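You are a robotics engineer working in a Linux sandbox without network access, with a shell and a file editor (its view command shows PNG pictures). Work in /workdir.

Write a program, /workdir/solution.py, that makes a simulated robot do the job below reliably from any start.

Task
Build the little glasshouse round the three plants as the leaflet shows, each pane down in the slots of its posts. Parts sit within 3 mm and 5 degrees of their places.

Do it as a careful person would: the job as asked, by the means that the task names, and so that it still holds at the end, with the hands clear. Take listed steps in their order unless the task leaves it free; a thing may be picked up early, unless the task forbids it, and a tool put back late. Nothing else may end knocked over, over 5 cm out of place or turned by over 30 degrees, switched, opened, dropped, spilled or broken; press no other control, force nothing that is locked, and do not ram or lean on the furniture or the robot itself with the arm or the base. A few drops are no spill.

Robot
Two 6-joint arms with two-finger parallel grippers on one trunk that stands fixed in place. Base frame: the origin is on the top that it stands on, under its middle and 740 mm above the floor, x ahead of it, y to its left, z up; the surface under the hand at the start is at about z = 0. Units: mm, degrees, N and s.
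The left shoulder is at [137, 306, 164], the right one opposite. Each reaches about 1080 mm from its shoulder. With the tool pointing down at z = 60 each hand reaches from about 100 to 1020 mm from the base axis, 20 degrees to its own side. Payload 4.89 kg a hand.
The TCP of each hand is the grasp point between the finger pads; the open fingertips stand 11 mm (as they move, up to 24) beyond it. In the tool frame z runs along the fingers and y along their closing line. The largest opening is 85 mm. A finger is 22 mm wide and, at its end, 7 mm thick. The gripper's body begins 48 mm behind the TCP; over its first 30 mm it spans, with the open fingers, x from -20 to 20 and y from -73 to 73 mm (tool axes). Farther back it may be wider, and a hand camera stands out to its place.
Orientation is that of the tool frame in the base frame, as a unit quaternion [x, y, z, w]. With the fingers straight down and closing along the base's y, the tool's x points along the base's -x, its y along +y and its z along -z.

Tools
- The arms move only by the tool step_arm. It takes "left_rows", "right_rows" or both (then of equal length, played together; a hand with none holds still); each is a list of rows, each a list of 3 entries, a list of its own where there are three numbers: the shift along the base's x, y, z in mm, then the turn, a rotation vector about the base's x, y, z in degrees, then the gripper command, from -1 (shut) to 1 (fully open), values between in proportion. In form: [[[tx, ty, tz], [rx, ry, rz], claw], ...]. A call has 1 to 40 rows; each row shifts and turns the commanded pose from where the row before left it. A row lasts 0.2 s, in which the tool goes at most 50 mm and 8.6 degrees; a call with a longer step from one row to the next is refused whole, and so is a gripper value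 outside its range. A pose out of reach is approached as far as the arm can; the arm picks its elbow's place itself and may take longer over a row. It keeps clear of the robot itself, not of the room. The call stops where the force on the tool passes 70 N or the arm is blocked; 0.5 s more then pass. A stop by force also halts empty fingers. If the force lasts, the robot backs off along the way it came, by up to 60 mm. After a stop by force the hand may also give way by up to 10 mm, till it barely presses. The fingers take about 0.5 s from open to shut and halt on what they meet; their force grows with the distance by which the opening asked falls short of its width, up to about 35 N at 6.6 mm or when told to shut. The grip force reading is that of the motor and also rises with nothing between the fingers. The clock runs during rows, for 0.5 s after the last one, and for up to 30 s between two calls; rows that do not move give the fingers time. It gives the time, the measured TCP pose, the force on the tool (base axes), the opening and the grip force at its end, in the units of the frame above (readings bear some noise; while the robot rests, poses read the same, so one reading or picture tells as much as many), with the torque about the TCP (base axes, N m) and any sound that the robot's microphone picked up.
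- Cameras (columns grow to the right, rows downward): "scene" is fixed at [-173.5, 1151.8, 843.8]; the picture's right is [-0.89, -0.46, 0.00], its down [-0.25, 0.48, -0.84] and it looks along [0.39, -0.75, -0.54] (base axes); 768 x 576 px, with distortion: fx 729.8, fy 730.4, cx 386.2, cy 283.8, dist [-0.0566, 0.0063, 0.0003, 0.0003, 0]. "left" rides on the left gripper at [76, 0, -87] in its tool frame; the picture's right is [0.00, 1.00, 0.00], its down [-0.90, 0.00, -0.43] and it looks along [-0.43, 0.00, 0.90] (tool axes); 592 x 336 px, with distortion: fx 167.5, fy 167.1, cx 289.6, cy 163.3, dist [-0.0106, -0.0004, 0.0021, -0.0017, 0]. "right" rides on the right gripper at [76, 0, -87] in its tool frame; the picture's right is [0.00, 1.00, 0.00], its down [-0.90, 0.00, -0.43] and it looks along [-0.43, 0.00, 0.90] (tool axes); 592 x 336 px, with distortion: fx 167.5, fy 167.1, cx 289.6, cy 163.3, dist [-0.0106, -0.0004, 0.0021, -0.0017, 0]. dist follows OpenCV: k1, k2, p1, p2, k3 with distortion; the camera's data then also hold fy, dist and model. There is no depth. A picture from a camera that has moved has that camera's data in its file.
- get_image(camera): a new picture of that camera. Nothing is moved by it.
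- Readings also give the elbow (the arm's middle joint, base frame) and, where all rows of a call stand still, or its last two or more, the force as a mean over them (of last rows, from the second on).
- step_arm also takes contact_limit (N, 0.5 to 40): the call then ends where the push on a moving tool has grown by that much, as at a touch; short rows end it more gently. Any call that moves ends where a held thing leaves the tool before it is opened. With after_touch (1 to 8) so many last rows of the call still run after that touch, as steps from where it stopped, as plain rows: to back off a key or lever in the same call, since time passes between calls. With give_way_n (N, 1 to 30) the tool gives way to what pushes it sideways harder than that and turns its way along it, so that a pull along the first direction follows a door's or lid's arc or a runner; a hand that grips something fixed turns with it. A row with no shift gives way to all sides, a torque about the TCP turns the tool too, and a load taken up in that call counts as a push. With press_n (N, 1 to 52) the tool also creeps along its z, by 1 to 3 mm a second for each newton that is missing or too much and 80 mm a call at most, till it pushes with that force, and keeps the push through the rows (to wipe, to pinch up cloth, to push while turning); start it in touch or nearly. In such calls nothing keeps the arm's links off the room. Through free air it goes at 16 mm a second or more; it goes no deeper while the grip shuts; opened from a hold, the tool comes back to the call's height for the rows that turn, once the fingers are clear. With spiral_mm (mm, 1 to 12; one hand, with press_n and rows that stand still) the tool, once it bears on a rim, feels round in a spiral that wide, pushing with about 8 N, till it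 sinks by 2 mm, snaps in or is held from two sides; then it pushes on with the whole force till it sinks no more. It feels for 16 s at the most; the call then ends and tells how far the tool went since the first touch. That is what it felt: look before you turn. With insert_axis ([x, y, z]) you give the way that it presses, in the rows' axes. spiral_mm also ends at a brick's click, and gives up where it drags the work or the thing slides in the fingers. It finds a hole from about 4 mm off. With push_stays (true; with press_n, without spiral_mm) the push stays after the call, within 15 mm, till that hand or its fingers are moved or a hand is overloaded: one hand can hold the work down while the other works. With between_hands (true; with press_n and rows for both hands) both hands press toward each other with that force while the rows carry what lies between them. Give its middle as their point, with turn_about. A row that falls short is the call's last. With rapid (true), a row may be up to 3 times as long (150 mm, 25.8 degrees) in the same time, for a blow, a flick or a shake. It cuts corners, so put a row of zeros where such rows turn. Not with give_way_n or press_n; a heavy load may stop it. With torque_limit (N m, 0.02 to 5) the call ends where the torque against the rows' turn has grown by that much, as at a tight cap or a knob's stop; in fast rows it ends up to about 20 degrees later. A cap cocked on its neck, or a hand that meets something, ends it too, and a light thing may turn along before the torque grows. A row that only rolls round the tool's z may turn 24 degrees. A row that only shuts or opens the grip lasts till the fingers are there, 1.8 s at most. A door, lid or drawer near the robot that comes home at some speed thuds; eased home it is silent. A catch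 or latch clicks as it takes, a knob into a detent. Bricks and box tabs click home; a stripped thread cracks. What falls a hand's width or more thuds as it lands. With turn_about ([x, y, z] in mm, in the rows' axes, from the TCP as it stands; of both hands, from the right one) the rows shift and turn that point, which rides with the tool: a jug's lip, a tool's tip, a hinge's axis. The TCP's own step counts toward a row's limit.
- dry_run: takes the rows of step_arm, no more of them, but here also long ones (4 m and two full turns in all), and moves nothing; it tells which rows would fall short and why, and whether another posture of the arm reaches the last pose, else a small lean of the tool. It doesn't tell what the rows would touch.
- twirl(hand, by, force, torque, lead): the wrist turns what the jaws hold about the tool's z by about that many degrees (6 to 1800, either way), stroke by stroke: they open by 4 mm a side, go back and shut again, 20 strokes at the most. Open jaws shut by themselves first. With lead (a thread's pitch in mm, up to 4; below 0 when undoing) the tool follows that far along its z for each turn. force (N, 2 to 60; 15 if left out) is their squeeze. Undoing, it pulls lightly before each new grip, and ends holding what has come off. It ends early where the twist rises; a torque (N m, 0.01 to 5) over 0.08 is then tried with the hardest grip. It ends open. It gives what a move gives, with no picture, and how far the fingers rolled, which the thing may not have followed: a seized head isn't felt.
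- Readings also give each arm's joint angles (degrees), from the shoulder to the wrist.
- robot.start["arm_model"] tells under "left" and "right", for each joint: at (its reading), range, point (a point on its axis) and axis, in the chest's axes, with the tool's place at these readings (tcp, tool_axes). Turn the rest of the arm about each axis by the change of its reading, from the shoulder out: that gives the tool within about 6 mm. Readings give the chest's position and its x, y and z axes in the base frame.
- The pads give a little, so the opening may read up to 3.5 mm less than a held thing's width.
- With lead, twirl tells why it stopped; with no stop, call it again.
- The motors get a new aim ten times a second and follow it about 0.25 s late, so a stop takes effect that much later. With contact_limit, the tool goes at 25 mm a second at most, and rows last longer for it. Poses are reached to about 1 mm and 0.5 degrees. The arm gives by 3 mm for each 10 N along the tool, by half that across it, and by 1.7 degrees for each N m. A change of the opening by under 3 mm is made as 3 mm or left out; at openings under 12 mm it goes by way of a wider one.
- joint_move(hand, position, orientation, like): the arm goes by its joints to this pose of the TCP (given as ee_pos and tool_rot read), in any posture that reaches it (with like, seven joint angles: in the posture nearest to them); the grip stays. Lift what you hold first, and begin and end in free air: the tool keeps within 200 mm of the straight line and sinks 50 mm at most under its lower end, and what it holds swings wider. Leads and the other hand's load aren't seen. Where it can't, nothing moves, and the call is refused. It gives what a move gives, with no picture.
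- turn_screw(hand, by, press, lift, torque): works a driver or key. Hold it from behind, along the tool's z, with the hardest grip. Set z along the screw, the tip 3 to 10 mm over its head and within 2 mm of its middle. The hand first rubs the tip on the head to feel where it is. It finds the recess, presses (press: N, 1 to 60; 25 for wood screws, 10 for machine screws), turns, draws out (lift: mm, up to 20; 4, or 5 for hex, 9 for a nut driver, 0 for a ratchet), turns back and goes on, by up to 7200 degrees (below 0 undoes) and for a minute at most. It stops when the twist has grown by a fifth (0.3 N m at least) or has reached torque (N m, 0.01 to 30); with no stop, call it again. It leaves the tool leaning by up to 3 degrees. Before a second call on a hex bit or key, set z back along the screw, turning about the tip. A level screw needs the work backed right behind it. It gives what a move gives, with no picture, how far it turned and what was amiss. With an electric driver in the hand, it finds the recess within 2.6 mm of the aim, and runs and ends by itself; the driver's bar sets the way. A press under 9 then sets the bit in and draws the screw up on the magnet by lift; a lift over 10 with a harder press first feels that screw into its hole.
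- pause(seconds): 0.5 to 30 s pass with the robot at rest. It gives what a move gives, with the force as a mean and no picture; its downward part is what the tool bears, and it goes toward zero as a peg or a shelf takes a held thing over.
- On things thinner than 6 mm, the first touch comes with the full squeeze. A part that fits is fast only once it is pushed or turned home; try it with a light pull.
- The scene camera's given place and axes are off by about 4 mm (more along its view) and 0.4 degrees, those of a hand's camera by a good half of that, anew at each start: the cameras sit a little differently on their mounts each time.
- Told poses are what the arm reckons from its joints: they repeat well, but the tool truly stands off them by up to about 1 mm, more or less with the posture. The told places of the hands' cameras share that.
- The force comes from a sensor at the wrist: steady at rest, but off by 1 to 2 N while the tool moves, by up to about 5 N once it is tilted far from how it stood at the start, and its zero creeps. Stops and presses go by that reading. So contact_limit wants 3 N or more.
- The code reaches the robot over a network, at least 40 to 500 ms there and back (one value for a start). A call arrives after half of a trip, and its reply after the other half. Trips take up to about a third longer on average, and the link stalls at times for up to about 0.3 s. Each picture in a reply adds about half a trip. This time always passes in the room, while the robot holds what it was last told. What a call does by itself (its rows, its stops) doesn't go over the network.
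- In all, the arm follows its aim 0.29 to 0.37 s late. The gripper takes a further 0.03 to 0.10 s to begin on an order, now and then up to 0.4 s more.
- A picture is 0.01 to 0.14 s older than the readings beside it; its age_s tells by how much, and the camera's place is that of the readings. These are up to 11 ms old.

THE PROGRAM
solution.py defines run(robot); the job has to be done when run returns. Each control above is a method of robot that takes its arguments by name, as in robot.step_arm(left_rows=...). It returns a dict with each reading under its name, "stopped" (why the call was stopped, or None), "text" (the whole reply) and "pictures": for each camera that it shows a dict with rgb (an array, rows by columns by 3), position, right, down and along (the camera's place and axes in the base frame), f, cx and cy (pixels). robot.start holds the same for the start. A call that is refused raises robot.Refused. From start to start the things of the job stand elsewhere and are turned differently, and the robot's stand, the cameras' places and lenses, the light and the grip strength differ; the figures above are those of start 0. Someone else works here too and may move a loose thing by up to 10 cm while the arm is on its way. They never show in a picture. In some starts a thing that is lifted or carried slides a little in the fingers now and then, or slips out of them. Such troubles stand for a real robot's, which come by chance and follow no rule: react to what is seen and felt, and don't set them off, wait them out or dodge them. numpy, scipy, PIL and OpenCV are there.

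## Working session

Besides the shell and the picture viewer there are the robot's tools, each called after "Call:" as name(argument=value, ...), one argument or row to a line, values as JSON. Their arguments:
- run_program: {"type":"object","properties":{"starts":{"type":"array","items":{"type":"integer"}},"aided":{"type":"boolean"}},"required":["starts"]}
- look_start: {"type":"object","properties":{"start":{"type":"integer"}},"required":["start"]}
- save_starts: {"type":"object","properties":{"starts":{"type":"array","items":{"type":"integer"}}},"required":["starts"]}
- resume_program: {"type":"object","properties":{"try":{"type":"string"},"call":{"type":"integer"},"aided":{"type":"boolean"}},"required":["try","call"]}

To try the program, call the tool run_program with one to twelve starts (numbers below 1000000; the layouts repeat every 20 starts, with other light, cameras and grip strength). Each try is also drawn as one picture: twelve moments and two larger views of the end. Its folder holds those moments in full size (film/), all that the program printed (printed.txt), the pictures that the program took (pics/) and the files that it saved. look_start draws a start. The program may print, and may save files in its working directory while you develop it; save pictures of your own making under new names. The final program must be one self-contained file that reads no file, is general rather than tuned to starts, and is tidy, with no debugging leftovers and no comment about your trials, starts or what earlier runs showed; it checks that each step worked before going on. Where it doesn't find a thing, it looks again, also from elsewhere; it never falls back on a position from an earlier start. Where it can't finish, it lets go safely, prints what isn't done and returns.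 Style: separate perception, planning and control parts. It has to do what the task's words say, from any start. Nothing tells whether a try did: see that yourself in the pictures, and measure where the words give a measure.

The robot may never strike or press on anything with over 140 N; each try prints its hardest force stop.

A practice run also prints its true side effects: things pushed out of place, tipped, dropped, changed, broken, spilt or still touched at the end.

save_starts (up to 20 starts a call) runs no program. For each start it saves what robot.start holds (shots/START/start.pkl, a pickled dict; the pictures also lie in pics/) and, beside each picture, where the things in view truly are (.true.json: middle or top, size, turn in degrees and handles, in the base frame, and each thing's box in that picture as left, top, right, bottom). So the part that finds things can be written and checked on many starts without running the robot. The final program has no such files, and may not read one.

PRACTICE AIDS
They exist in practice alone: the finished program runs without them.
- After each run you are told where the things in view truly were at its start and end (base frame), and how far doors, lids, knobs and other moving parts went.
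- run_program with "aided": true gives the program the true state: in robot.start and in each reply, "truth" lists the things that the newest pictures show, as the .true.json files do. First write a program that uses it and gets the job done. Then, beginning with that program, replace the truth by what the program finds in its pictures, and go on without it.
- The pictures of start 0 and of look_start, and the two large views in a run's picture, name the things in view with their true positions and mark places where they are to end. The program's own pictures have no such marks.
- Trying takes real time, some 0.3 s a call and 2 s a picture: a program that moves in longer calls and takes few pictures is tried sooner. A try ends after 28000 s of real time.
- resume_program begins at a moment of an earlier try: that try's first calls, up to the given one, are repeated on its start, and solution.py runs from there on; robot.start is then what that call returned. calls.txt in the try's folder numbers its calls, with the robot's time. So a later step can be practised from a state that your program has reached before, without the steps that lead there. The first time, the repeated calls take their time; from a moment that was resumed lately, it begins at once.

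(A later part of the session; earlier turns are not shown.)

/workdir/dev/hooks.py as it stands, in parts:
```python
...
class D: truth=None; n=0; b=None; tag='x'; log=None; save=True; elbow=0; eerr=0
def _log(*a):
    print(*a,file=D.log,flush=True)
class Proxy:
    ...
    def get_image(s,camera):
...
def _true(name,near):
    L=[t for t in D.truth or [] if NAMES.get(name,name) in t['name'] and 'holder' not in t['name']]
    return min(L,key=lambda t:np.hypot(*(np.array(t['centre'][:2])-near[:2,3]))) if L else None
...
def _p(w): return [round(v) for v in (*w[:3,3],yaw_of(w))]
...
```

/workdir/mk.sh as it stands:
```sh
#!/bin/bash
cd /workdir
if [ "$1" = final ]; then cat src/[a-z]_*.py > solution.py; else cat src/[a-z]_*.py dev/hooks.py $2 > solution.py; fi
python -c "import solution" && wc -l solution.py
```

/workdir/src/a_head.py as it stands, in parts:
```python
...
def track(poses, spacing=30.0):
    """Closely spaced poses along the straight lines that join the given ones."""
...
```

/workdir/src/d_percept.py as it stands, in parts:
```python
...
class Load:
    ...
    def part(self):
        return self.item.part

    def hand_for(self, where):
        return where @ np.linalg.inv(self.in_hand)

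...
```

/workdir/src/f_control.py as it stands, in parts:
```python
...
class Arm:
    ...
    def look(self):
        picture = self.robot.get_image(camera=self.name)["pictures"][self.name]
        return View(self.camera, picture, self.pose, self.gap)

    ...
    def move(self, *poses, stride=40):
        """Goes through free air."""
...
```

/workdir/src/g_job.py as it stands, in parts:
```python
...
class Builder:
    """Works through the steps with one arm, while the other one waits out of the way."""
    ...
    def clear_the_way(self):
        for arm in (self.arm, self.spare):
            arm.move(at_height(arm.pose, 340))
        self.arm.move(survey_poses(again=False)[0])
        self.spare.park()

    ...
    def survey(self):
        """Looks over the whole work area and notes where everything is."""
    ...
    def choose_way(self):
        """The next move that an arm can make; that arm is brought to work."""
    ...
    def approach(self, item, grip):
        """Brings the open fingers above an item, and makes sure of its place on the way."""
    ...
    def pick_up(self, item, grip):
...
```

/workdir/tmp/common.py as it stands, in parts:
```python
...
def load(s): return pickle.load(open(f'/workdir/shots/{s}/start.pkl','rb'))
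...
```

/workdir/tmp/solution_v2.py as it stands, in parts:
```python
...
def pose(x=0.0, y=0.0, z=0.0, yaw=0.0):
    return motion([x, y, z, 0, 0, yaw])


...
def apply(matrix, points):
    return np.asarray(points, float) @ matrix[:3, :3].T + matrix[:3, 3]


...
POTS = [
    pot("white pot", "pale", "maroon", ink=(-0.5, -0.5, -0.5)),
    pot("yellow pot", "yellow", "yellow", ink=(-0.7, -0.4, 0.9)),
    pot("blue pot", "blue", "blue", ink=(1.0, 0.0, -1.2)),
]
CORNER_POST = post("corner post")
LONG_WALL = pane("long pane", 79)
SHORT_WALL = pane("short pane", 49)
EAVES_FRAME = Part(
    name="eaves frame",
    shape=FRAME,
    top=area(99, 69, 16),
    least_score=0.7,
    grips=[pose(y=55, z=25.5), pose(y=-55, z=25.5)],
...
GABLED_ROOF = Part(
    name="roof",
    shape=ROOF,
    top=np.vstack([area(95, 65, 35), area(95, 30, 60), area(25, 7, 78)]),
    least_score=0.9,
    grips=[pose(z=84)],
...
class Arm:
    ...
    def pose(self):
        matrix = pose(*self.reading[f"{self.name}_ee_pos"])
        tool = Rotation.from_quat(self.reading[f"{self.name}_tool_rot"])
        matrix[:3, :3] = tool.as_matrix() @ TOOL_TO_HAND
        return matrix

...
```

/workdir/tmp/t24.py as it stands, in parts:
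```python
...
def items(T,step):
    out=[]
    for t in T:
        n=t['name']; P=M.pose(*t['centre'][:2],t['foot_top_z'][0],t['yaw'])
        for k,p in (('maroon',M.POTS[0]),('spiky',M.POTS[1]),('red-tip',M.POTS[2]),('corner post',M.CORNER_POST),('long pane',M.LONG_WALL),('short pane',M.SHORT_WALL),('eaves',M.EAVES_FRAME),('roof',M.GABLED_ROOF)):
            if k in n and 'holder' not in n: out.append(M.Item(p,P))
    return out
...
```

```bash
cd /workdir; cat runs/031_start61/log.txt | cut -c1-200 | tail -32; cat > dev/frame.py <<'EOF'

# lifts the frame in short stretches and logs its true tilt
def _build(b):
    b.clear_the_way(); b.survey(); S=b.scene
    S.steps=S.steps[-2:]; S.loose=[i for i in S.loose if i.part.covers]
    way=b.choose_way(); b.approach(way.item,way.grip); b.pick_up(way.item,way.grip); arm=b.arm
    _log('PICK',arm.name,_p(way.item.pose),'grip',_p(way.grip),'right joints',arm.reading['right_joint angles'])
    try:
        route=arm.reach.route(arm.pose,b.load.hand_for(way.goal))
        for g in track([arm.pose]+route[:2],15):
            arm.move(g,stride=30); arm.look(); t=_true('eaves frame',arm.pose)
            _log('  AT',_p(arm.pose),'F',arm.reading[arm.name+'_wrist_force'],'tilt',t and t['tilt'],t and t['centre'])
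            if t and t['tilt']>2 and not hasattr(D,'shot'):
                D.shot=1
                for c in ('scene','right','left'): cv2.imwrite('hit_%s.png'%c,np.asarray(arm.robot.r.get_image(camera=c)['pictures'][c]['rgb'])[...,::-1])
    except Setback as e: _log('  SETBACK',e); return
Builder.build=_build
REPS=1; D.save=False
EOF
./mk.sh dev dev/frame.py
```

```text
  cal left [0.2, -0.4, -4.4, 0.0, -0.0, -0.1] plinth [296, -25, 0, 87] err [0.4, -0.7, -0.3]
  survey [('roof', [442, -306, 0, 93]), ('eave', [234, -320, 0, 69]), ('whit', [128, -118, 0, 0]), ('yell', [464, -60, 0, 0]), ('blue', [582, 96, 0, 0]), ('long', [368, 246, 6, 106]), ('long', [328, 2
  sight moved 1.5 err [-0.9, -0.1, -0.5]
  sight moved 0.7 err [-0.4, -0.5, -0.5]
  fit grip agree 0.59 [0.3, 0.1, 0.0, -0.0, -0.0, -0.3]
PICK left [234, -321, 0, -112] grip [0, -55, 26, 0] right joints [62.8, -5.0, 0.0, 33.6, 28.6, 90.0, -2.1]
  AT [202, -285, 267, -111] F [0.0, -0.2, -1.2] tilt 5 [254.0, -306.0, 249.0]
  AT [222, -271, 265, -111] F [-0.8, -0.4, -1.2] tilt 7 [274.0, -291.0, 247.0]
  AT [252, -250, 265, -111] F [-0.2, -0.2, -1.1] tilt 7 [304.0, -270.0, 248.0]
  AT [280, -230, 265, -111] F [0.4, 0.1, -1.0] tilt 6 [332.0, -250.0, 248.0]
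  AT [280, -195, 265, -108] F [0.2, -0.7, -0.9] tilt 6 [333.0, -212.0, 248.0]
  AT [280, -160, 264, -105] F [0.5, -0.7, -1.4] tilt 6 [333.0, -175.0, 247.0]
  AT [279, -125, 265, -102] F [0.1, -1.2, -1.5] tilt 6 [334.0, -137.0, 248.0]
  AT [280, -92, 265, -99] F [-0.2, -0.3, -0.6] tilt 7 [335.0, -100.0, 247.0]
  AT [280, -56, 265, -96] F [0.8, -1.1, -1.1] tilt 6 [335.0, -62.0, 247.0]
  AT [280, -21, 265, -93] F [-0.4, -0.4, -1.5] tilt 6 [335.0, -24.0, 248.0]
  AT [280, -22, 265, -93] F [-0.3, 0.0, -1.4] tilt 6 [335.0, -25.0, 248.0]
  AT [241, -22, 265, -93] F [0.3, 0.5, -0.9] tilt 6 [297.0, -24.0, 248.0]
  AIM eaves frame err [0.3, -1.1, -11.3] 0.4 tilt 6 in_hand [0.3, 55.1, -25.5, -0.0, -0.0, -0.3]
    call l t 131.4 {'contact_limit': 8.0} [180.3, -299.8, 25.4] F [1.0, -0.7, 1.1] M [0.3, 0.09, -0.04] gap 12.0 stopped in row 19 (left hand): the force on the tool changed by as much as was asked; t
    call l t 132.5 {'contact_limit': 5} [180.4, -299.6, 25.5] F [0.2, -0.2, 0.6] M [0.21, -0.1, 0.07] gap 12.0  
END t 135.5 cpu 12 pictures 25 elbow -450.1
1726 solution.py
```

Call:
run_program(
  starts=[61,41],
  aided=true,
)

```text
start 61: the program ran to its end; ended at 115 s after 81 calls; force stops 0; side effects: case frame is still touched; picture: runs/032_start61/film.png
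truly, at the start (base frame, mm): slate plinth middle [296.0, -24.0, 12.0], turned -93.0 degrees; small maroon houseleek middle [129.0, -116.0, 31.0], turned -170.0 degrees; small spiky haworthia middle [463.0, -59.0, 33.0], turned -179.0 degrees; small red-tipped echeveria middle [580.0, 98.0, 29.0], turned -131.0 degrees; corner post middle [475.0, 235.0, 70.0], turned -90.0 degrees; corner post middle [475.0, 185.0, 70.0], turned -90.0 degrees; corner post middle [476.0, 135.0, 70.0], turned -90.0 degrees; corner post middle [476.0, 85.0, 70.0], turned -90.0 degrees; long pane middle [366.0, 245.0, 56.0], turned -74.0 degrees; long pane middle [328.0, 234.0, 56.0], turned -74.0 degrees; short pane middle [289.0, 223.0, 56.0], turned -74.0 degrees; short pane middle [251.0, 212.0, 56.0], turned -74.0 degrees; eaves frame middle [234.0, -320.0, 8.0], turned -111.0 degrees; gabled roof middle [442.0, -307.0, 39.0], turned -87.0 degrees; glasshouse leaflet middle [631.0, -184.0, 133.0], turned -90.0 degrees; potted yellow-green haworthia middle [682.0, 280.0, 39.0], turned -81.0 degrees
truly, at the end (base frame, mm): slate plinth middle [296.0, -24.0, 12.0], turned -93.0 degrees; small maroon houseleek middle [129.0, -116.0, 31.0], turned -170.0 degrees; small red-tipped echeveria middle [580.0, 98.0, 29.0], turned -131.0 degrees; corner post middle [475.0, 235.0, 70.0], turned -90.0 degrees; corner post middle [475.0, 185.0, 70.0], turned -90.0 degrees; corner post middle [476.0, 135.0, 70.0], turned -90.0 degrees; corner post middle [476.0, 85.0, 70.0], turned -90.0 degrees; long pane middle [366.0, 245.0, 56.0], turned -74.0 degrees; long pane middle [328.0, 234.0, 56.0], turned -74.0 degrees; short pane middle [289.0, 223.0, 56.0], turned -74.0 degrees; short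 pane middle [251.0, 212.0, 56.0], turned -74.0 degrees; eaves frame middle [275.0, -292.0, 247.0], turned -112.0 degrees; gabled roof middle [442.0, -307.0, 39.0], turned -87.0 degrees; glasshouse leaflet middle [631.0, -184.0, 133.0], turned -90.0 degrees
The glasshouse is built.

start 41: the program ran to its end; ended at 112 s after 86 calls; force stops 0; side effects: case frame is still touched; picture: runs/032_start41/film.png
truly, at the start (base frame, mm): slate plinth middle [296.0, -24.0, 12.0], turned -93.0 degrees; small maroon houseleek middle [129.0, -116.0, 31.0], turned -170.0 degrees; small spiky haworthia middle [463.0, -59.0, 33.0], turned -179.0 degrees; small red-tipped echeveria middle [580.0, 98.0, 29.0], turned -131.0 degrees; corner post middle [475.0, 235.0, 70.0], turned -90.0 degrees; corner post middle [475.0, 185.0, 70.0], turned -90.0 degrees; corner post middle [476.0, 135.0, 70.0], turned -90.0 degrees; corner post middle [476.0, 85.0, 70.0], turned -90.0 degrees; long pane middle [366.0, 245.0, 56.0], turned -74.0 degrees; long pane middle [328.0, 234.0, 56.0], turned -74.0 degrees; short pane middle [289.0, 223.0, 56.0], turned -74.0 degrees; short pane middle [251.0, 212.0, 56.0], turned -74.0 degrees; eaves frame middle [234.0, -320.0, 8.0], turned -111.0 degrees; gabled roof middle [442.0, -307.0, 39.0], turned -87.0 degrees; glasshouse leaflet middle [631.0, -184.0, 133.0], turned -90.0 degrees; corner post holder middle [475.0, 160.0, 11.0], turned -90.0 degrees
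truly, at the end (base frame, mm): slate plinth middle [296.0, -24.0, 12.0], turned -93.0 degrees; small maroon houseleek middle [129.0, -116.0, 31.0], turned -170.0 degrees; small spiky haworthia middle [463.0, -59.0, 33.0], turned -179.0 degrees; small red-tipped echeveria middle [580.0, 98.0, 29.0], turned -131.0 degrees; corner post middle [475.0, 235.0, 70.0], turned -90.0 degrees; corner post middle [475.0, 185.0, 70.0], turned -90.0 degrees; corner post middle [476.0, 135.0, 70.0], turned -90.0 degrees; corner post middle [476.0, 85.0, 70.0], turned -90.0 degrees; long pane middle [366.0, 245.0, 56.0], turned -74.0 degrees; long pane middle [328.0, 234.0, 56.0], turned -74.0 degrees; short pane middle [289.0, 223.0, 56.0], turned -74.0 degrees; short pane middle [251.0, 212.0, 56.0], turned -74.0 degrees; eaves frame middle [275.0, -292.0, 247.0], turned -111.0 degrees; gabled roof middle [442.0, -307.0, 39.0], turned -87.0 degrees; glasshouse leaflet middle [631.0, -184.0, 133.0], turned -90.0 degrees
The glasshouse is built.
```

```bash
cd /workdir; for s in 61 41; do grep -A30 PICK runs/032_start$s/log.txt | cut -c1-140; ls runs/032_start$s; done; python - <<'EOF'
import pickle,numpy as np
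s=pickle.load(open('shots/1/start.pkl','rb'))
print(s['arm_model']['right'])
EOF
```

```text
PICK left [233, -321, 0, -111] grip [0, -55, 26, 0] right joints [62.9, -4.7, 0.0, 33.2, 28.5, 90.0, -1.9]
  AT [182, -300, 49, -112] F [1.0, 2.0, -6.8] tilt 3 [234.0, -319.0, 31.0]
  AT [182, -301, 65, -111] F [1.7, -0.8, -1.9] tilt 6 [235.0, -320.0, 47.0]
  AT [183, -299, 76, -111] F [3.1, -3.3, -4.3] tilt 7 [235.0, -318.0, 59.0]
  AT [183, -300, 91, -111] F [4.3, -1.6, -4.4] tilt 9 [235.0, -318.0, 74.0]
  AT [182, -299, 107, -111] F [4.9, -1.6, -4.5] tilt 13 [235.0, -318.0, 90.0]
  AT [182, -300, 121, -112] F [4.7, -2.0, -4.2] tilt 14 [234.0, -319.0, 104.0]
  AT [181, -300, 136, -112] F [-0.2, -0.1, -2.1] tilt 13 [232.0, -320.0, 118.0]
  AT [182, -300, 149, -111] F [0.0, -0.2, -1.3] tilt 14 [234.0, -320.0, 132.0]
  AT [183, -300, 164, -111] F [-0.3, -1.4, -1.4] tilt 14 [235.0, -320.0, 147.0]
  AT [182, -299, 178, -111] F [0.3, -0.5, -1.3] tilt 14 [234.0, -319.0, 160.0]
  AT [183, -300, 193, -111] F [0.3, 0.1, -1.5] tilt 13 [235.0, -320.0, 176.0]
  AT [182, -299, 207, -111] F [0.4, -0.1, -1.4] tilt 13 [234.0, -319.0, 190.0]
  AT [182, -300, 222, -112] F [0.0, 0.2, -1.6] tilt 13 [234.0, -320.0, 203.0]
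  AT [182, -299, 236, -111] F [0.2, 0.3, -0.9] tilt 13 [234.0, -319.0, 218.0]
  AT [183, -300, 251, -111] F [0.4, 0.2, -1.8] tilt 13 [235.0, -320.0, 233.0]
  AT [182, -300, 265, -111] F [-0.4, -0.4, -1.4] tilt 13 [234.0, -320.0, 247.0]
  AT [192, -292, 264, -111] F [-0.1, -0.2, -1.7] tilt 13 [244.0, -312.0, 247.0]
  AT [203, -285, 265, -111] F [0.0, 0.1, -1.0] tilt 13 [255.0, -305.0, 247.0]
  AT [212, -277, 265, -111] F [0.0, -0.3, -0.9] tilt 13 [264.0, -297.0, 248.0]
  AT [223, -271, 265, -112] F [-0.1, -0.2, -1.6] tilt 13 [275.0, -292.0, 247.0]
END t 114.2 cpu 12 pictures 33 elbow -448.1
calls.txt
film
film.png
hit_left.png
hit_right.png
hit_scene.png
log.txt
pics
printed.txt
solution.py
PICK left [235, -319, 0, -111] grip [0, -55, 26, 0] right joints [62.9, -5.0, 0.0, 33.6, 28.8, 89.9, -2.2]
  AT [184, -299, 49, -111] F [2.2, 1.3, -6.9] tilt 3 [235.0, -320.0, 32.0]
  AT [185, -300, 65, -111] F [2.5, 0.8, -3.5] tilt 9 [236.0, -321.0, 47.0]
  AT [184, -299, 77, -111] F [3.9, -1.7, -4.4] tilt 11 [235.0, -319.0, 61.0]
  AT [184, -299, 92, -111] F [4.7, -1.2, -5.1] tilt 14 [235.0, -319.0, 75.0]
  AT [184, -299, 106, -111] F [5.8, -1.1, -4.7] tilt 17 [234.0, -320.0, 89.0]
  AT [184, -299, 122, -112] F [4.4, -1.3, -4.0] tilt 21 [234.0, -321.0, 105.0]
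  AT [183, -299, 135, -112] F [3.2, -1.1, -3.8] tilt 22 [233.0, -321.0, 117.0]
  AT [183, -298, 150, -112] F [0.8, 0.3, -1.8] tilt 21 [233.0, -321.0, 132.0]
  AT [184, -299, 164, -111] F [1.0, 0.0, -1.8] tilt 22 [234.0, -320.0, 146.0]
  AT [184, -299, 179, -111] F [0.2, 0.6, -1.8] tilt 22 [234.0, -321.0, 161.0]
  AT [185, -299, 193, -111] F [0.4, 0.1, -2.0] tilt 21 [234.0, -321.0, 175.0]
  AT [184, -298, 207, -111] F [1.0, 0.1, -1.9] tilt 22 [234.0, -320.0, 189.0]
  AT [184, -300, 222, -111] F [-0.2, 0.3, -2.0] tilt 22 [234.0, -322.0, 204.0]
  AT [184, -299, 237, -111] F [0.2, 0.2, -1.8] tilt 21 [234.0, -321.0, 218.0]
  AT [184, -299, 250, -111] F [0.4, 0.6, -1.9] tilt 21 [233.0, -321.0, 232.0]
  AT [184, -299, 265, -111] F [-0.4, -0.4, -2.4] tilt 21 [234.0, -321.0, 247.0]
  AT [194, -292, 265, -111] F [-0.1, -0.1, -1.8] tilt 21 [244.0, -314.0, 246.0]
  AT [205, -284, 264, -111] F [-0.5, 0.5, -2.0] tilt 21 [255.0, -306.0, 246.0]
  AT [214, -277, 265, -111] F [0.4, 0.2, -2.0] tilt 21 [264.0, -299.0, 246.0]
  AT [225, -270, 266, -111] F [0.6, -0.1, -1.5] tilt 21 [275.0, -292.0, 247.0]
END t 111.6 cpu 12 pictures 33 elbow -449.9
calls.txt
film
film.png
hit_left.png
hit_right.png
hit_scene.png
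log.txt
pics
printed.txt
solution.py
{'at': [15.57, 6.17, 0.0, 87.79, 94.08, 89.92, 15.68], 'range': [[-170.0, 170.0], [-95.0, 112.0], [0.0, 0.0], [2.0, 164.0], [-66.0, 273.0], [-170.0, 170.0], [-175.0, 175.0]], 'point': [[60.0, -420.0, 0.0], [23.0, -287.1, 0.0], [23.0, -287.1, 0.0], [102.1, -401.0, 422.6], [478.9, -296.0, 395.5], [444.8, -173.7, 395.5], [541.3, -146.7, 295.7]], 'axis': [[0.0, 0.0, 1.0], [-0.2684, 0.9633, 0.0], [0.0, 0.0, 0.0], [-0.2684, 0.9633, 0.0], [0.2684, -0.9633, 0.0], [-0.9633, -0.2684, -0.002], [0.0016, 0.0019, -1.0]], 'slides': [False, False, False, False, False, False, False], 'tcp': [541.5, -146.4, 153.7], 'tool_axes': [[-1.0, 0.0019, -0.0016], [0.0019, 1.0, 0.0019], [0.0016, 0.0019, -1.0]]}
```

View /workdir/runs/032_start61/hit_scene.png

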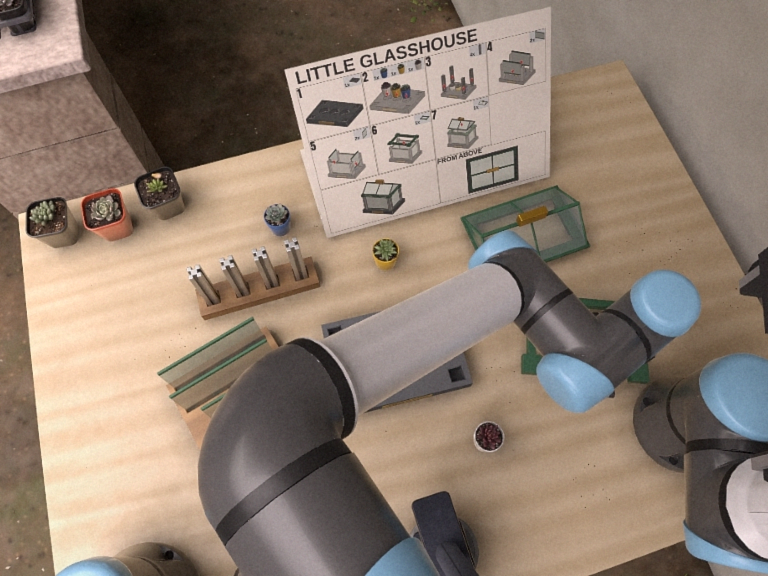

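View /workdir/runs/032_start61/hit_left.png

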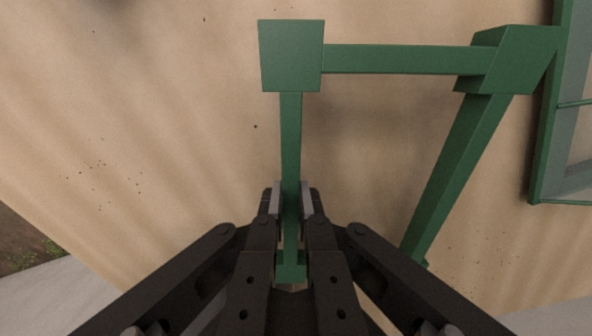

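View /workdir/runs/032_start61/hit_right.png

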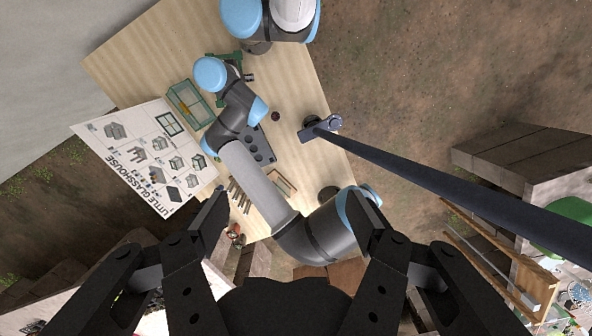

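```bash
cd /workdir; ls shots; ls shots/1 shots/1/pics; python - <<'EOF'
import json,glob,numpy as np,sys
sys.path.insert(0,'tmp')
import importlib.util
spec=importlib.util.spec_from_file_location('s','tmp/solution_v2.py'); s=importlib.util.module_from_spec(spec); sys.modules['s']=s; spec.loader.exec_module(s)
for k in range(20):
    T={}
    for f in glob.glob(f'shots/{k}/pics/*.true.json'):
        d=json.load(open(f))
        d=d if isinstance(d,list) else d.get('things',d)
        for t in d: T[(t['name'],tuple(t['centre']))]=t
    out=[]
    for (n,c),t in T.items():
        for key,top in (('eaves',s.EAVES_FRAME.top),('gabled',s.GABLED_ROOF.top),('long pane',s.LONG_WALL.top),('short pane',s.SHORT_WALL.top),('small',s.POTS[0].top),('corner post',s.CORNER_POST.top)):
            if key in n and 'holder' not in n:
                P=s.apply(s.pose(c[0],c[1],0,t['yaw']),top)[:,:2]
                dl=np.hypot(*(P-(60,420)).T).min(); dr=np.hypot(*(P-(60,-420)).T).min(); dp=np.hypot(*(P-(0,0)).T).min()
                if min(dl,dr)<150 or dp<110 or key=='eaves': out.append(f'{key} {c[:2]} {t["yaw"]} L{dl:.0f} R{dr:.0f} O{dp:.0f}')
    print(k,' | '.join(out))
EOF
```

```text
0
1
10
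11
12
13
14
15
16
17
18
19
2
3
4
5
6
7
8
9
shots/1:
pics
start.pkl

shots/1/pics:
000_left.json
000_left.png
000_left.true.json
000_right.json
000_right.png
000_right.true.json
000_scene.json
000_scene.png
000_scene.true.json
0 eaves (248.0, -245.0) 46.0 L584 R157 O280
1 eaves (234.0, -320.0) -111.0 L640 R81 O288
2 eaves (173.0, -186.0) 147.0 L499 R189 O147
3 eaves (257.0, -241.0) 170.0 L587 R155 O232
4 eaves (260.0, -330.0) 138.0 L656 R132 O315
5 eaves (184.0, -183.0) 155.0 L503 R198 O146
6 eaves (291.0, -263.0) -162.0 L652 R169 O288
7 eaves (171.0, -222.0) 173.0 L562 R141 O163
8 eaves (132.0, -197.0) -57.0 L502 R123 O138
9 eaves (228.0, -273.0) 79.0 L595 R103 O242
10 eaves (221.0, -213.0) 104.0 L554 R151 O187
11 eaves (269.0, -279.0) -29.0 L611 R156 O275
12 eaves (127.0, -233.0) -174.0 L587 R110 O176
13 eaves (260.0, -277.0) 150.0 L606 R155 O268
14 short pane (232.0, 353.0) -63.0 L150 R753 O399 | eaves (245.0, -172.0) -154.0 L544 R190 O198
15 eaves (203.0, -238.0) -147.0 L578 R120 O241
16 short pane (199.0, 320.0) -93.0 L149 R704 O334 | eaves (195.0, -234.0) 60.0 L548 R130 O217
17 eaves (302.0, -321.0) -104.0 L659 R152 O332
18 eaves (255.0, -434.0) 104.0 L777 R117 O391
19 eaves (234.0, -337.0) 126.0 L659 R121 O311
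```

```bash
cd /workdir; cat src/d_percept.py
```

```text
# ======================================================================================
# Perception
# ======================================================================================

WORK_AREA = ((70, 680), (-540, 620))  # the part of the table within the arms' reach
RIGHT_FOOT_EDGE = -500  # the right arm stands on the table, so that reaches at least this far
CAMERA_IN_HAND = (-76, 0, 87)
MOUNT_SPREAD = (3, 3, 3, 0.4, 0.4, 0.4)  # how far a camera may sit from its told pose
SHIFT_AND_TURN = (5, 5, 0, 0, 0, 15)  # how far a pose from a search may be off
FOOT_HEIGHTS = (0, 7, 22)  # a fallen part may rest on the table, in a hole or on a stand
FINGERTIP_ROW = 180  # the gripper shows only below this row of a hand camera's picture


class Camera:
    """A hand camera, with what has been learnt about its mount and its colour cast."""

    def __init__(self):
        self.mount = np.zeros(6)  # correction of its told pose, in its own axes
        self.calibrated = False
        self.table_colours = []

    def table_colour(self):
        return np.median(self.table_colours, axis=0)


class View:
    """One picture of a hand camera."""

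    def __init__(self, camera, picture, hand, gap):
        self.camera, self.picture, self.hand, self.gap = camera, picture, hand, gap
        self.position = apply(hand, CAMERA_IN_HAND)
        self.axes = np.array([picture[key] for key in ("right", "down", "along")], float)
        rgb = cv2.GaussianBlur(np.asarray(picture["rgb"], np.float32), (0, 0), 0.6)
        self._note_table_colour(rgb)
        self.image = ((rgb + 2) / (camera.table_colour() + 2)).astype(np.float32)
        self.slopes = [cv2.Scharr(self.image, -1, *order) / 32 for order in ((1, 0), (0, 1))]
        self.colours = self._classify()
        self.open_view = self._mask_gripper()

    def _note_table_colour(self, rgb):
        pixels = self.project(area(230, 450, 0, 10) + (330, 0, 0))
        inside = (pixels >= 0).all(axis=1) & (pixels < (rgb.shape[1], FINGERTIP_ROW)).all(axis=1)
        seen = rgb[pixels[inside, 1].astype(int), pixels[inside, 0].astype(int)]
        if len(seen) > 50:
            ranked = seen[np.argsort(seen.sum(axis=1))]
            self.camera.table_colours.append(np.median(ranked[len(seen) // 2 :], axis=0))

    def _classify(self):
        """How well each pixel fits each colour, judged against the wood of the table."""
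        red, green, blue = np.moveaxis(np.log(self.image), 2, 0)
        light, warm, tint = (red + green + blue) / 3, red - blue, green - (red + blue) / 2
        neutral = ramp(np.abs(tint + 0.03), 0.14, 0.07) * ramp(warm, -0.6, -0.45)
        return {
            "wood": ramp(np.abs(tint), 0.1, 0.04) * ramp(warm, -0.14, -0.06),
            "slate": neutral * ramp(warm, -0.12, -0.22) * ramp(light, -0.1, -0.3),
            "pale": neutral * ramp(warm, -0.06, -0.14) * ramp(light, -0.6, -0.35),
            "metal": neutral * ramp(warm, -0.06, -0.18) * ramp(light, -0.9, -0.6),
            "green": ramp(tint - 0.5 * np.maximum(warm, 0), 0.04, 0.16),
            "yellow": ramp(warm, 0.3, 0.6) * ramp(tint, 0.06, 0.16),
            "brass": ramp(warm, 0.1, 0.4),
            "blue": ramp(warm, -0.36, -0.52) * ramp(tint, 0.06, 0.0),
            "maroon": ramp(tint, -0.08, -0.18) * ramp(light, -0.4, -0.7),
            "dark": ramp(light, -0.3, -0.8),
        }

    def _mask_gripper(self):
        """1 where the picture shows the room, 0 on the gripper and along the border."""
        mask = np.zeros(self.image.shape[:2], np.float32)
        mask[3:-3, 3:-3] = 1
        inner, top = 0.65 * self.gap, FINGERTIP_ROW
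        finger = [(inner - 2, top), (inner + 22, top), (inner + 42, 224), (inner + 85, 226)]
        finger += [(250, 336), (0, 336), (0, 268), (inner - 2, 268)]
        middle = self.picture["cx"] + 1.3 * self.camera.mount[0]
        for side in (-1, 1):
            cv2.fillPoly(mask, [np.int32([(middle + side * u, v) for u, v in finger])], 0)
        return mask

    def project(self, points, mount=None):
        """The pixels of points in the base frame; points behind the camera land far outside."""
        mount = self.camera.mount if mount is None else mount
        local = apply(motion(mount), (points - self.position) @ self.axes.T)
        depth = np.maximum(local[..., 2], 1e-3)
        x, y = (np.clip(local[..., axis] / depth, -3, 3) for axis in (0, 1))
        k1, k2, p1, p2, k3 = self.picture["dist"]
        r2 = x * x + y * y
        radial = 1 + r2 * (k1 + r2 * (k2 + r2 * k3))
        u = x * radial + 2 * p1 * x * y + p2 * (r2 + 2 * x * x)
        v = y * radial + p1 * (r2 + 2 * y * y) + 2 * p2 * x * y
        lens = self.picture
        return np.stack([lens["f"] * u + lens["cx"], lens["fy"] * v + lens["cy"]], axis=-1)

    def silhouette(self, shape, where):
        """A shape's edge samples, moved down to the lower edge of the sides that face the camera."""
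        edges = shape.edges.copy()
        to_camera = apply(np.linalg.inv(where), self.position) - edges[:, :3]
        edges[np.cross(to_camera, edges[:, 3:])[:, 2] > 0, 2] -= shape.depth
        return edges

    def project_edges(self, edges, where):
        """The pixels and pixel normals of a thing's edge samples."""
        pixels = self.project(apply(where, edges[:, :3]))
        along = self.project(apply(where, edges[:, :3] + edges[:, 3:])) - pixels
        along /= np.linalg.norm(along, axis=1, keepdims=True) + 1e-9
        return pixels, along[:, ::-1] * (1, -1)

    def contrast(self, pixels, normals, ink):
        """The change of colour per pixel along the normals: towards the ink's, or else any."""
        by_u, by_v = (sample(slope, pixels, cv2.INTER_CUBIC) for slope in self.slopes)
        change = by_u * normals[..., :1] + by_v * normals[..., 1:]
        return np.linalg.norm(change, axis=-1) if ink is None else change @ ink

    def nearest_edges(self, pixels, normals, ink, reach):
        """For each sample, the strongest edge within reach along its normal, and its contrast."""
        offsets = np.arange(-reach, reach + 0.1, 0.25)
        probes = pixels[:, None] + normals[:, None] * offsets[:, None]
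        profile = self.contrast(probes, normals[:, None], ink)
        peak = profile.argmax(axis=1)
        inner = np.clip(peak, 1, len(offsets) - 2)
        before, top, after = (profile[np.arange(len(peak)), inner + k] for k in (-1, 0, 1))
        bend = np.minimum(before - 2 * top + after, -1e-6)
        offset = offsets[inner] + 0.25 * np.clip(0.5 * (before - after) / bend, -1, 1)
        return pixels + normals * offset[:, None], top * (peak == inner)

    def shows(self, pixels):
        return sample(self.open_view, pixels) > 0.99

    def shows_most_of(self, shape, where):
        return self.shows(self.project(apply(where, shape.edges[:, :3]))).mean() > 0.6

    def share(self, colour, points):
        """How much of the given points has this colour, or None if they are out of sight."""
        pixels = self.project(points)
        shown = self.shows(pixels)
        return float(sample(self.colours[colour], pixels)[shown].mean()) if shown.any() else None


def sample(image, pixels, interpolation=cv2.INTER_LINEAR):
    grid = np.float32(pixels if pixels.ndim == 3 else pixels[None])
    values = cv2.remap(image, grid, None, interpolation)
    return values if pixels.ndim == 3 else values[0]


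def edge_field(image):
    """Two maps that tell the direction of the edges in an image, as its doubled angle."""
    by_x, by_y = (cv2.Scharr(image, -1, *order) / 32 for order in ((1, 0), (0, 1)))
    xx, yy, xy = ((a * b).sum(axis=2) for a, b in ((by_x, by_x), (by_y, by_y), (by_x, by_y)))
    scale = xx + yy + 0.04**2
    return {"cos": (yy - xx) / scale, "sin": -2 * xy / scale}


def level_maps(views, xs, ys, z, names):
    """Maps of a level plane seen from above, as the mean over all views that show each spot."""
    points = np.stack([*np.meshgrid(xs, ys), np.full((len(ys), len(xs)), z)], axis=-1)
    sums, count = dict.fromkeys(names, 0), 0
    for view in views:
        pixels = view.project(points)
        shown = np.float32(view.shows(pixels))
        maps = edge_field(sample(view.image, pixels)) if "cos" in names else {}
        for name in names:
            layer = maps[name] if name in maps else sample(view.colours[name], pixels)
            sums[name] = sums[name] + layer * shown
        count = count + shown
    return {name: np.float32(total / np.maximum(count, 1)) for name, total in sums.items()}


def template(shape, yaw):
    """What speaks for a shape at this yaw, as (map name, height, level points, weights)."""
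    terms = []
    for look, weight, points in [("edge", shape.edge_weight, shape.edges), *shape.patches]:
        weights = np.full(len(points), weight / len(points))
        if look == "edge":
            angle = 2 * (np.arctan2(points[:, 4], points[:, 3]) + math.radians(yaw))
            terms += [("cos", weights * np.cos(angle), points), ("sin", weights * np.sin(angle), points)]
        else:
            terms.append((look, weights, points))
    for name, weights, points in terms:
        for z in np.unique(points[:, 2]):
            level = points[:, 2] == z
            yield name, z, apply(pose(yaw=yaw), points[level, :3])[:, :2], weights[level]


def search(shape, views, region, step, foot=None, yaws=None):
    """The best upright poses of a shape within a region, as (score, pose), best first."""
    foot = shape.foot if foot is None else foot
    wanted, radius = {}, 0
    for name, z, points, _ in template(shape, 0):
        wanted.setdefault(z, set()).add(name)
        radius = max(radius, np.linalg.norm(points, axis=1).max())
    if yaws is None:
        yaws = np.arange(0, shape.period or 1, math.degrees(min(1.5 * step / radius, 0.15)))
    margin = math.ceil(radius / step) + 1
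    xs, ys = (low + step * np.arange(-margin, (high - low) / step + margin) for low, high in region)
    maps = {z: level_maps(views, xs, ys, foot + z, names) for z, names in wanted.items()}

    scores = []
    for yaw in yaws:
        score = 0
        for name, z, points, weights in template(shape, yaw):
            cells = np.round(points / step).astype(int) + margin
            kernel = np.zeros((2 * margin + 1, 2 * margin + 1), np.float32)
            np.add.at(kernel, (cells[:, 1], cells[:, 0]), weights)
            score = score + cv2.matchTemplate(maps[z][name], kernel, cv2.TM_CCORR)
        scores.append(score)
    best, best_yaw = np.max(scores, axis=0), np.asarray(yaws)[np.argmax(scores, axis=0)]

    window = np.ones((2 * round(15 / step) + 1,) * 2, np.uint8)
    rows, columns = np.nonzero(best >= cv2.dilate(best, window))
    peaks = sorted(zip(rows, columns), key=lambda cell: -best[cell])[:12]
    return [
        (float(best[r, c]), pose(xs[c + margin], ys[r + margin], foot, best_yaw[r, c]))
        for r, c in peaks
    ]


def around(where, radius):
    return [(middle - radius, middle + radius) for middle in where[:2, 3]]


def fit(shape, views, guess, spread, mount_spread=(0,) * 6, reaches=(3, 2, 1.5), masked=True):
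    """Refines a pose so that the edge samples lie on the edges in the pictures.

    The spreads say how far each of the six numbers of the pose, and of the camera's mount, may
    be off; a zero holds it. Returns the pose, the mount and the share of samples that agree.
    """
    scale = np.r_[spread, mount_spread].astype(float)
    free = scale > 0

    def unpack(values):
        steps = np.zeros(12)
        steps[free] = values * scale[free]
        return guess @ motion(steps[:6]), views[0].camera.mount + steps[6:]

    def misses(values, matches):
        where, mount = unpack(values)
        return [
            ((view.project(apply(where, points), mount) - targets) * normals).sum(axis=1)
            for view, points, targets, normals, _ in matches
        ]

    def residuals(values, matches, weights):
        return np.r_[np.concatenate(misses(values, matches)) * weights, values]

    values = np.zeros(free.sum())
    for reach in reaches:
        where, mount = unpack(values)
        matches = []
        for view in views:
            edges = view.silhouette(shape, where)
            _, normals = view.project_edges(edges, where)
            pixels = view.project(apply(where, edges[:, :3]), mount)
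            shown = view.shows(pixels) | (not masked)
            if shown.any():
                targets, contrast = view.nearest_edges(pixels[shown], normals[shown], shape.ink, reach)
                matches.append((view, edges[shown, :3], targets, normals[shown], contrast))
        if not matches:
            return guess, views[0].camera.mount, 0.0
        contrast = np.concatenate([match[-1] for match in matches])
        for _ in range(3):
            miss = np.concatenate(misses(values, matches))
            weights = 1.5 * ramp(contrast, 0.01, 0.08) / np.sqrt(1 + (miss / (0.3 * reach)) ** 2)
            values = least_squares(residuals, values, args=(matches, weights), max_nfev=4).x
    agree = (np.abs(np.concatenate(misses(values, matches))) < 0.7) & (contrast > 0.02)
    return (*unpack(values), agree.sum() / max(len(agree), len(shape.edges) / 4))


def best_fit(shape, view, guesses, spread, **options):
    """The best of the fits from several guesses, as (pose, share that agrees)."""
    fits = [fit(shape, [view], guess, spread, **options) for guess in guesses]
    where, _, agree = max(fits, key=lambda result: result[2])
    return where, agree


def fit_with_mount(shape, views, guess):
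    """Fits a pose and the camera's mount together; returns both and the share that agrees."""
    camera, fits = views[0].camera, []
    for x, y in itertools.product((0, -4, 4), repeat=2):
        camera.mount = np.array([x, y, 0, 0, 0, 0], float)
        fits.append(fit(shape, views, guess, SHIFT_AND_TURN, MOUNT_SPREAD, reaches=(4, 3, 2, 1.5)))
    camera.mount = np.zeros(6)
    return max(fits, key=lambda result: result[2])


def table_edge(views):
    """The y at which the table ends on the right, where the wall begins."""
    xs, ys = np.arange(150, 450, 10), np.arange(RIGHT_FOOT_EDGE, -800, -5)
    wood = level_maps(views, xs, ys, 0, ["wood"])["wood"].mean(axis=1)
    return float(ys[np.argmax(np.cumsum(wood - 0.35))])


def nameplate_side(views, plinth):
    """The plinth's pose with its nameplate towards -y, or None if the views leave that open."""
    options, shares = [plinth, plinth @ pose(yaw=180)], []
    for option in options:
        seen = []
        for view in views:
            to_camera = apply(np.linalg.inv(option), view.position) - NAMEPLATE.mean(axis=0)
            pixels_high = -16 * view.picture["f"] * to_camera[1] / (to_camera @ to_camera)
            if pixels_high > 2:
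                seen.append(view.share("brass", apply(option, NAMEPLATE)))
        seen = [share for share in seen if share is not None]
        shares.append(np.mean(seen) if seen else 0.45)
    return options[np.argmax(shares)] if abs(shares[0] - shares[1]) > 0.25 else None


class Scene:
    """What is known about the things on the table, and how pictures add to it."""

    def __init__(self):
        self.steps = list(STEPS)  # still to do
        self.plinth = self.leaflet = None
        self.stands = []  # points on the posts' holder and the panes' rack
        self.loose = []
        self.last_fall = pose()  # where a part last slipped out of the fingers

    def due_steps(self):
        """The steps that may come next."""
        return [step for step in self.steps if step.part is self.steps[0].part]

    def due_items(self):
        return [item for item in self.loose if item.part is self.steps[0].part]

    def tops(self, but=None):
        """Points on the leaflet and on top of the parts."""
        done = [step for step in STEPS if step not in self.steps]
        items = self.loose + [Item(step.part, self.plinth @ step.place) for step in done]
        tops = [item.top() for item in items if item is not but]
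        return np.vstack([apply(self.leaflet, LEAFLET_FACE), *tops])

    def plinth_top(self):
        return apply(self.plinth, PLINTH_TOP)

    def obstacles(self, but=None):
        return np.vstack([self.tops(but), self.plinth_top(), *self.stands])

    def is_taken(self, where, but=None):
        """Whether another known thing stands at this spot."""
        return level_gap([where[:3, 3]], np.vstack([self.tops(but), self.plinth_top()])) < 12

    def is_possible(self, item):
        """Whether an item can be where it seems to be; a raised one must rest on something."""
        if item.pose[2, 3] <= item.form.shape.foot:
            return not self.is_taken(item.pose)
        rests = level_gap(item.top(), np.vstack([self.plinth_top(), *self.stands])) < 8
        return rests and level_gap([item.pose[:3, 3]], self.tops()) >= 12

    def find_leaflet(self, views):
        _, self.leaflet = search(LEAFLET, views, WORK_AREA, 5, yaws=range(-30, 31, 2))[0]

    def spot_plinth(self, views):
        score, self.plinth = search(PLINTH, views, WORK_AREA, 5)[0]
        if score < 1.3:
            raise Setback("the plinth is not in sight")

    def search_plinth_nearby(self, views, step):
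        yaws = yaw_of(self.plinth) + np.arange(-60, 61, 1.5)
        return search(PLINTH, views, around(self.plinth, 120), step, yaws=yaws)[0]

    def measure_plinth_and_mount(self, views):
        _, guess = self.search_plinth_nearby(views, 2)
        plinth, mount, agree = fit_with_mount(PLINTH, views, guess)
        if agree < 0.6:
            raise Setback("the plinth's edges do not show clearly")
        self.plinth, views[0].camera.mount = plinth, mount

    def orient_plinth(self, views):
        plinth = nameplate_side(views, self.plinth)
        if plinth is None:
            raise Setback("the plinth's nameplate is not in sight")
        self.plinth = plinth

    def follow_plinth(self, view):
        """Measures the plinth again; returns whether it showed."""
        score, found = self.search_plinth_nearby([view], 4)
        guesses = [self.plinth, found] if score > 1.4 else [self.plinth]
        where, agree = best_fit(self.steps[0].guide, view, guesses, (2, 2, 0, 0, 0, 1))
        if agree > 0.4:
            self.plinth = where
        return agree > 0.4

    def find_loose_parts(self, views):
        """Notes the likeliest items for the steps that are left, the large ones first."""
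        self.loose = []
        needed = Counter(step.part for step in self.steps)
        for part in sorted(needed, key=lambda part: -len(part.top)):
            possible = filter(self.is_possible, self.candidates(part, views))
            for item in itertools.islice(possible, needed[part]):
                self.loose.append(item)
        if not self.stands:
            racked = [item for item in self.loose if item.part.stand is not None]
            self.stands = [apply(at_height(item.pose, 0), item.part.stand) for item in racked]

    def candidates(self, part, views):
        """What looks like a part, the likeliest first; one that is due may have fallen."""
        postures, found = [(part, part.shape.foot)], []
        if self.stands and part.lying and part is self.steps[0].part:
            postures = itertools.product((part, part.lying), FOOT_HEIGHTS)
        for form, foot in postures:
            lies = form is part.lying
            for score, where in search(form.shape, views, WORK_AREA, 3 if lies else 2, foot):
                if form is CORNER_POST.lying and difference(where, self.last_fall)[0] > 0:
                    where = where @ pose(yaw=180)  # its upper end has come down farthest away
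                if score > 0.6 * form.least_score:
                    found.append((score, Item(part, where, lies)))
        return [item for _, item in sorted(found, key=lambda entry: -entry[0])]

    def sight(self, item, view):
        """Looks for an item at and round its last place; returns how far it was off."""
        if item.part in POTS:
            self.check_posture(item, view)
        shape, sure = item.form.shape, item.form.least_score
        likely = sure if item.lies else 0.6 * sure
        found = search(shape, [view], around(item.pose, 130), 1.5, foot=item.pose[2, 3])
        here = [at for score, at in found if score > likely and distance(at, item.pose) < 12]
        here += [at for score, at in found if score > sure and not self.is_taken(at, but=item)]
        if not here:
            self.loose.remove(item)
            raise Setback(f"the {item.part.name} is not where it was")
        nearest = min(here, key=lambda at: distance(at, item.pose))
        spread = SHIFT_AND_TURN if shape.period else (5, 5, 0, 0, 0, 0)
        where, _ = best_fit(shape, view, [nearest], spread)
        turn = wrap(yaw_of(where) - yaw_of(item.pose), shape.period) if shape.period else 0
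        moved = distance(where, item.pose) + abs(turn)
        item.pose = pose(*where[:3, 3], yaw_of(item.pose) + turn)
        return moved

    @staticmethod
    def check_posture(item, view):
        """Only from close by does it show for sure whether a pot stands or lies."""
        lying = item.part.lying
        score, where = search(lying.shape, [view], around(item.pose, 30), 1.5, item.pose[2, 3])[0]
        lies = score > lying.least_score
        if lies != item.lies:
            item.pose, item.lies = where if lies else item.pose, lies
            raise Setback(f"the {lying.name} {'lies on its side' if lies else 'is not lying there'}")

    def judge(self, step, view):
        """Whether a view shows the step's part in its place, and the pose that it shows."""
        part = step.part
        if not part.covers:
            self.follow_plinth(view)
        place = self.plinth @ step.place
        tilt = 2 if part.covers else 0
        spread = (2, 2, 0, 0, 0, 0) if part in POTS else (2, 2, 5, tilt, tilt, 2)
        guesses = [place @ pose(z=z) for z in ((0, 6, 12, 18) if spread[2] else (0,))]
        where, agree = best_fit(part.shape, view, guesses, spread)
        if agree < 0.25:
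            return False, place
        raised = (apply(where, part.top) - apply(place, part.top))[:, 2].max()
        return distance(where, place) < 3.5 and raised < min(part.slack, 10), where


@dataclass(eq=False)
class Load:
    """A part in the fingers."""

    item: Item  # as it was before it was taken
    in_hand: np.ndarray  # its pose in the hand's frame

    @property
    def part(self):
        return self.item.part

    def hand_for(self, where):
        return where @ np.linalg.inv(self.in_hand)

    def measure(self, view, spread):
        """Finds how the part sits in the fingers; it may have slid down or swung round."""
        drops = (0, -4, -8, -12) if spread[2] else (0,)
        swings = range(-20, 21, 5) if spread[4] > 2 else (0,)
        slides = [turn_about(PADS, y=swing) @ pose(z=z) for z in drops for swing in swings]
        guesses = [view.hand @ slide @ self.in_hand for slide in slides]
        is_post = self.part is CORNER_POST
        where, agree = best_fit(self.part.shape, view, guesses, spread, masked=not is_post)
        if is_post:
            where, _ = best_fit(POST_FOOT, view, [where], (1.5, 0, 0, 0, 0, 0))
        if agree > 0.3:
            in_hand = np.linalg.inv(view.hand) @ where
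            if tilt_of(in_hand) > 4:
                raise Setback(f"the {self.part.name} has swung round in the fingers")
            self.in_hand = in_hand
```

```bash
cd /workdir; ls runs | tail -26; d=$(ls -d runs/*_start66); cat $d/printed.txt; grep -n "left the tool" $d/calls.txt | cut -c1-400; wc -l $d/calls.txt; ls $d/pics | tail -45 | tr '\n' ' '
```

```text
028_start214
028_start219
029_start68
029_start69
029_start71
029_start72
029_start73
029_start75
029_start77
029_start78
029_start90
029_start96
030_start60
030_start61
030_start62
030_start63
030_start64
030_start65
030_start66
030_start67
030_start94
030_start99
031_start52
031_start61
032_start41
032_start61
Setback: the corner post does not sit in its place.
Setback: a part has slipped out of the fingers.
Setback: no eaves frame is in sight.
Setback: no eaves frame is in sight.
Setback: no eaves frame is in sight.
Setback: no eaves frame is in sight.
Setback: no eaves frame is in sight.
Setback: no eaves frame is in sight.
Setback: no eaves frame is in sight.
Setback: no eaves frame is in sight.
Setback: no eaves frame is in sight.
Setback: no eaves frame is in sight.
Setback: no eaves frame is in sight.
Stopped, because there were too many setbacks.
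Not done: eaves frame, roof.
600 runs/030_start66/calls.txt
607_left.png 609_left.json 609_left.png 611_left.json 611_left.png 613_left.json 613_left.png 616_left.json 616_left.png 619_left.json 619_left.png 621_left.json 621_left.png 623_left.json 623_left.png 625_left.json 625_left.png 627_left.json 627_left.png 629_left.json 629_left.png 632_left.json 632_left.png 634_left.json 634_left.png 636_left.json 636_left.png 638_left.json 638_left.png 640_left.json 640_left.png 642_left.json 642_left.png 646_left.json 646_left.png 648_left.json 648_left.png 650_left.json 650_left.png 652_left.json 652_left.png 654_left.json 654_left.png 656_left.json 656_left.png 
```

```bash
cd /workdir; d=runs/030_start66; head -3 $d/calls.txt | cut -c1-300; grep -n -i "stop" $d/calls.txt | tail -5 | cut -c1-300; sed -n 415,450p $d/calls.txt | cut -c1-200; ls $d/film
```

```text
1 1.3 s step_arm
2 2.8 s step_arm
3 4.5 s step_arm
415 717.1 s step_arm
416 717.3 s get_image
417 719.2 s step_arm
418 723.3 s step_arm
419 724.9 s step_arm
420 725.2 s get_image
421 727.1 s step_arm
422 728.2 s step_arm
423 729.4 s step_arm
424 730.5 s step_arm
425 731.6 s step_arm
426 740.6 s step_arm
427 745.6 s step_arm
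428 747.5 s step_arm
429 748.6 s step_arm
430 750.0 s step_arm
431 751.8 s step_arm
432 752.0 s dry_run
433 754.8 s step_arm
434 756.3 s step_arm
435 756.5 s get_image
436 757.3 s dry_run
437 760.9 s step_arm
438 761.1 s get_image
439 763.9 s step_arm
440 766.2 s step_arm
441 766.5 s get_image
442 768.8 s step_arm
443 769.9 s step_arm
444 771.0 s step_arm
445 772.2 s step_arm
446 775.7 s step_arm
447 776.8 s step_arm
448 778.1 s step_arm
449 779.2 s step_arm
450 780.4 s step_arm
00_0s.png
01_46s.png
02_91s.png
03_133s.png
04_186s.png
05_256s.png
06_354s.png
07_490s.png
08_676s.png
09_790s.png
10_925s.png
11_1041s.png
```

```bash
cd /workdir; sed -i 's/track(\[arm.pose\]+route\[:2\],15)/track([arm.pose]+route,22)/' dev/frame.py; ./mk.sh dev dev/frame.py
```

```text
1726 solution.py
```

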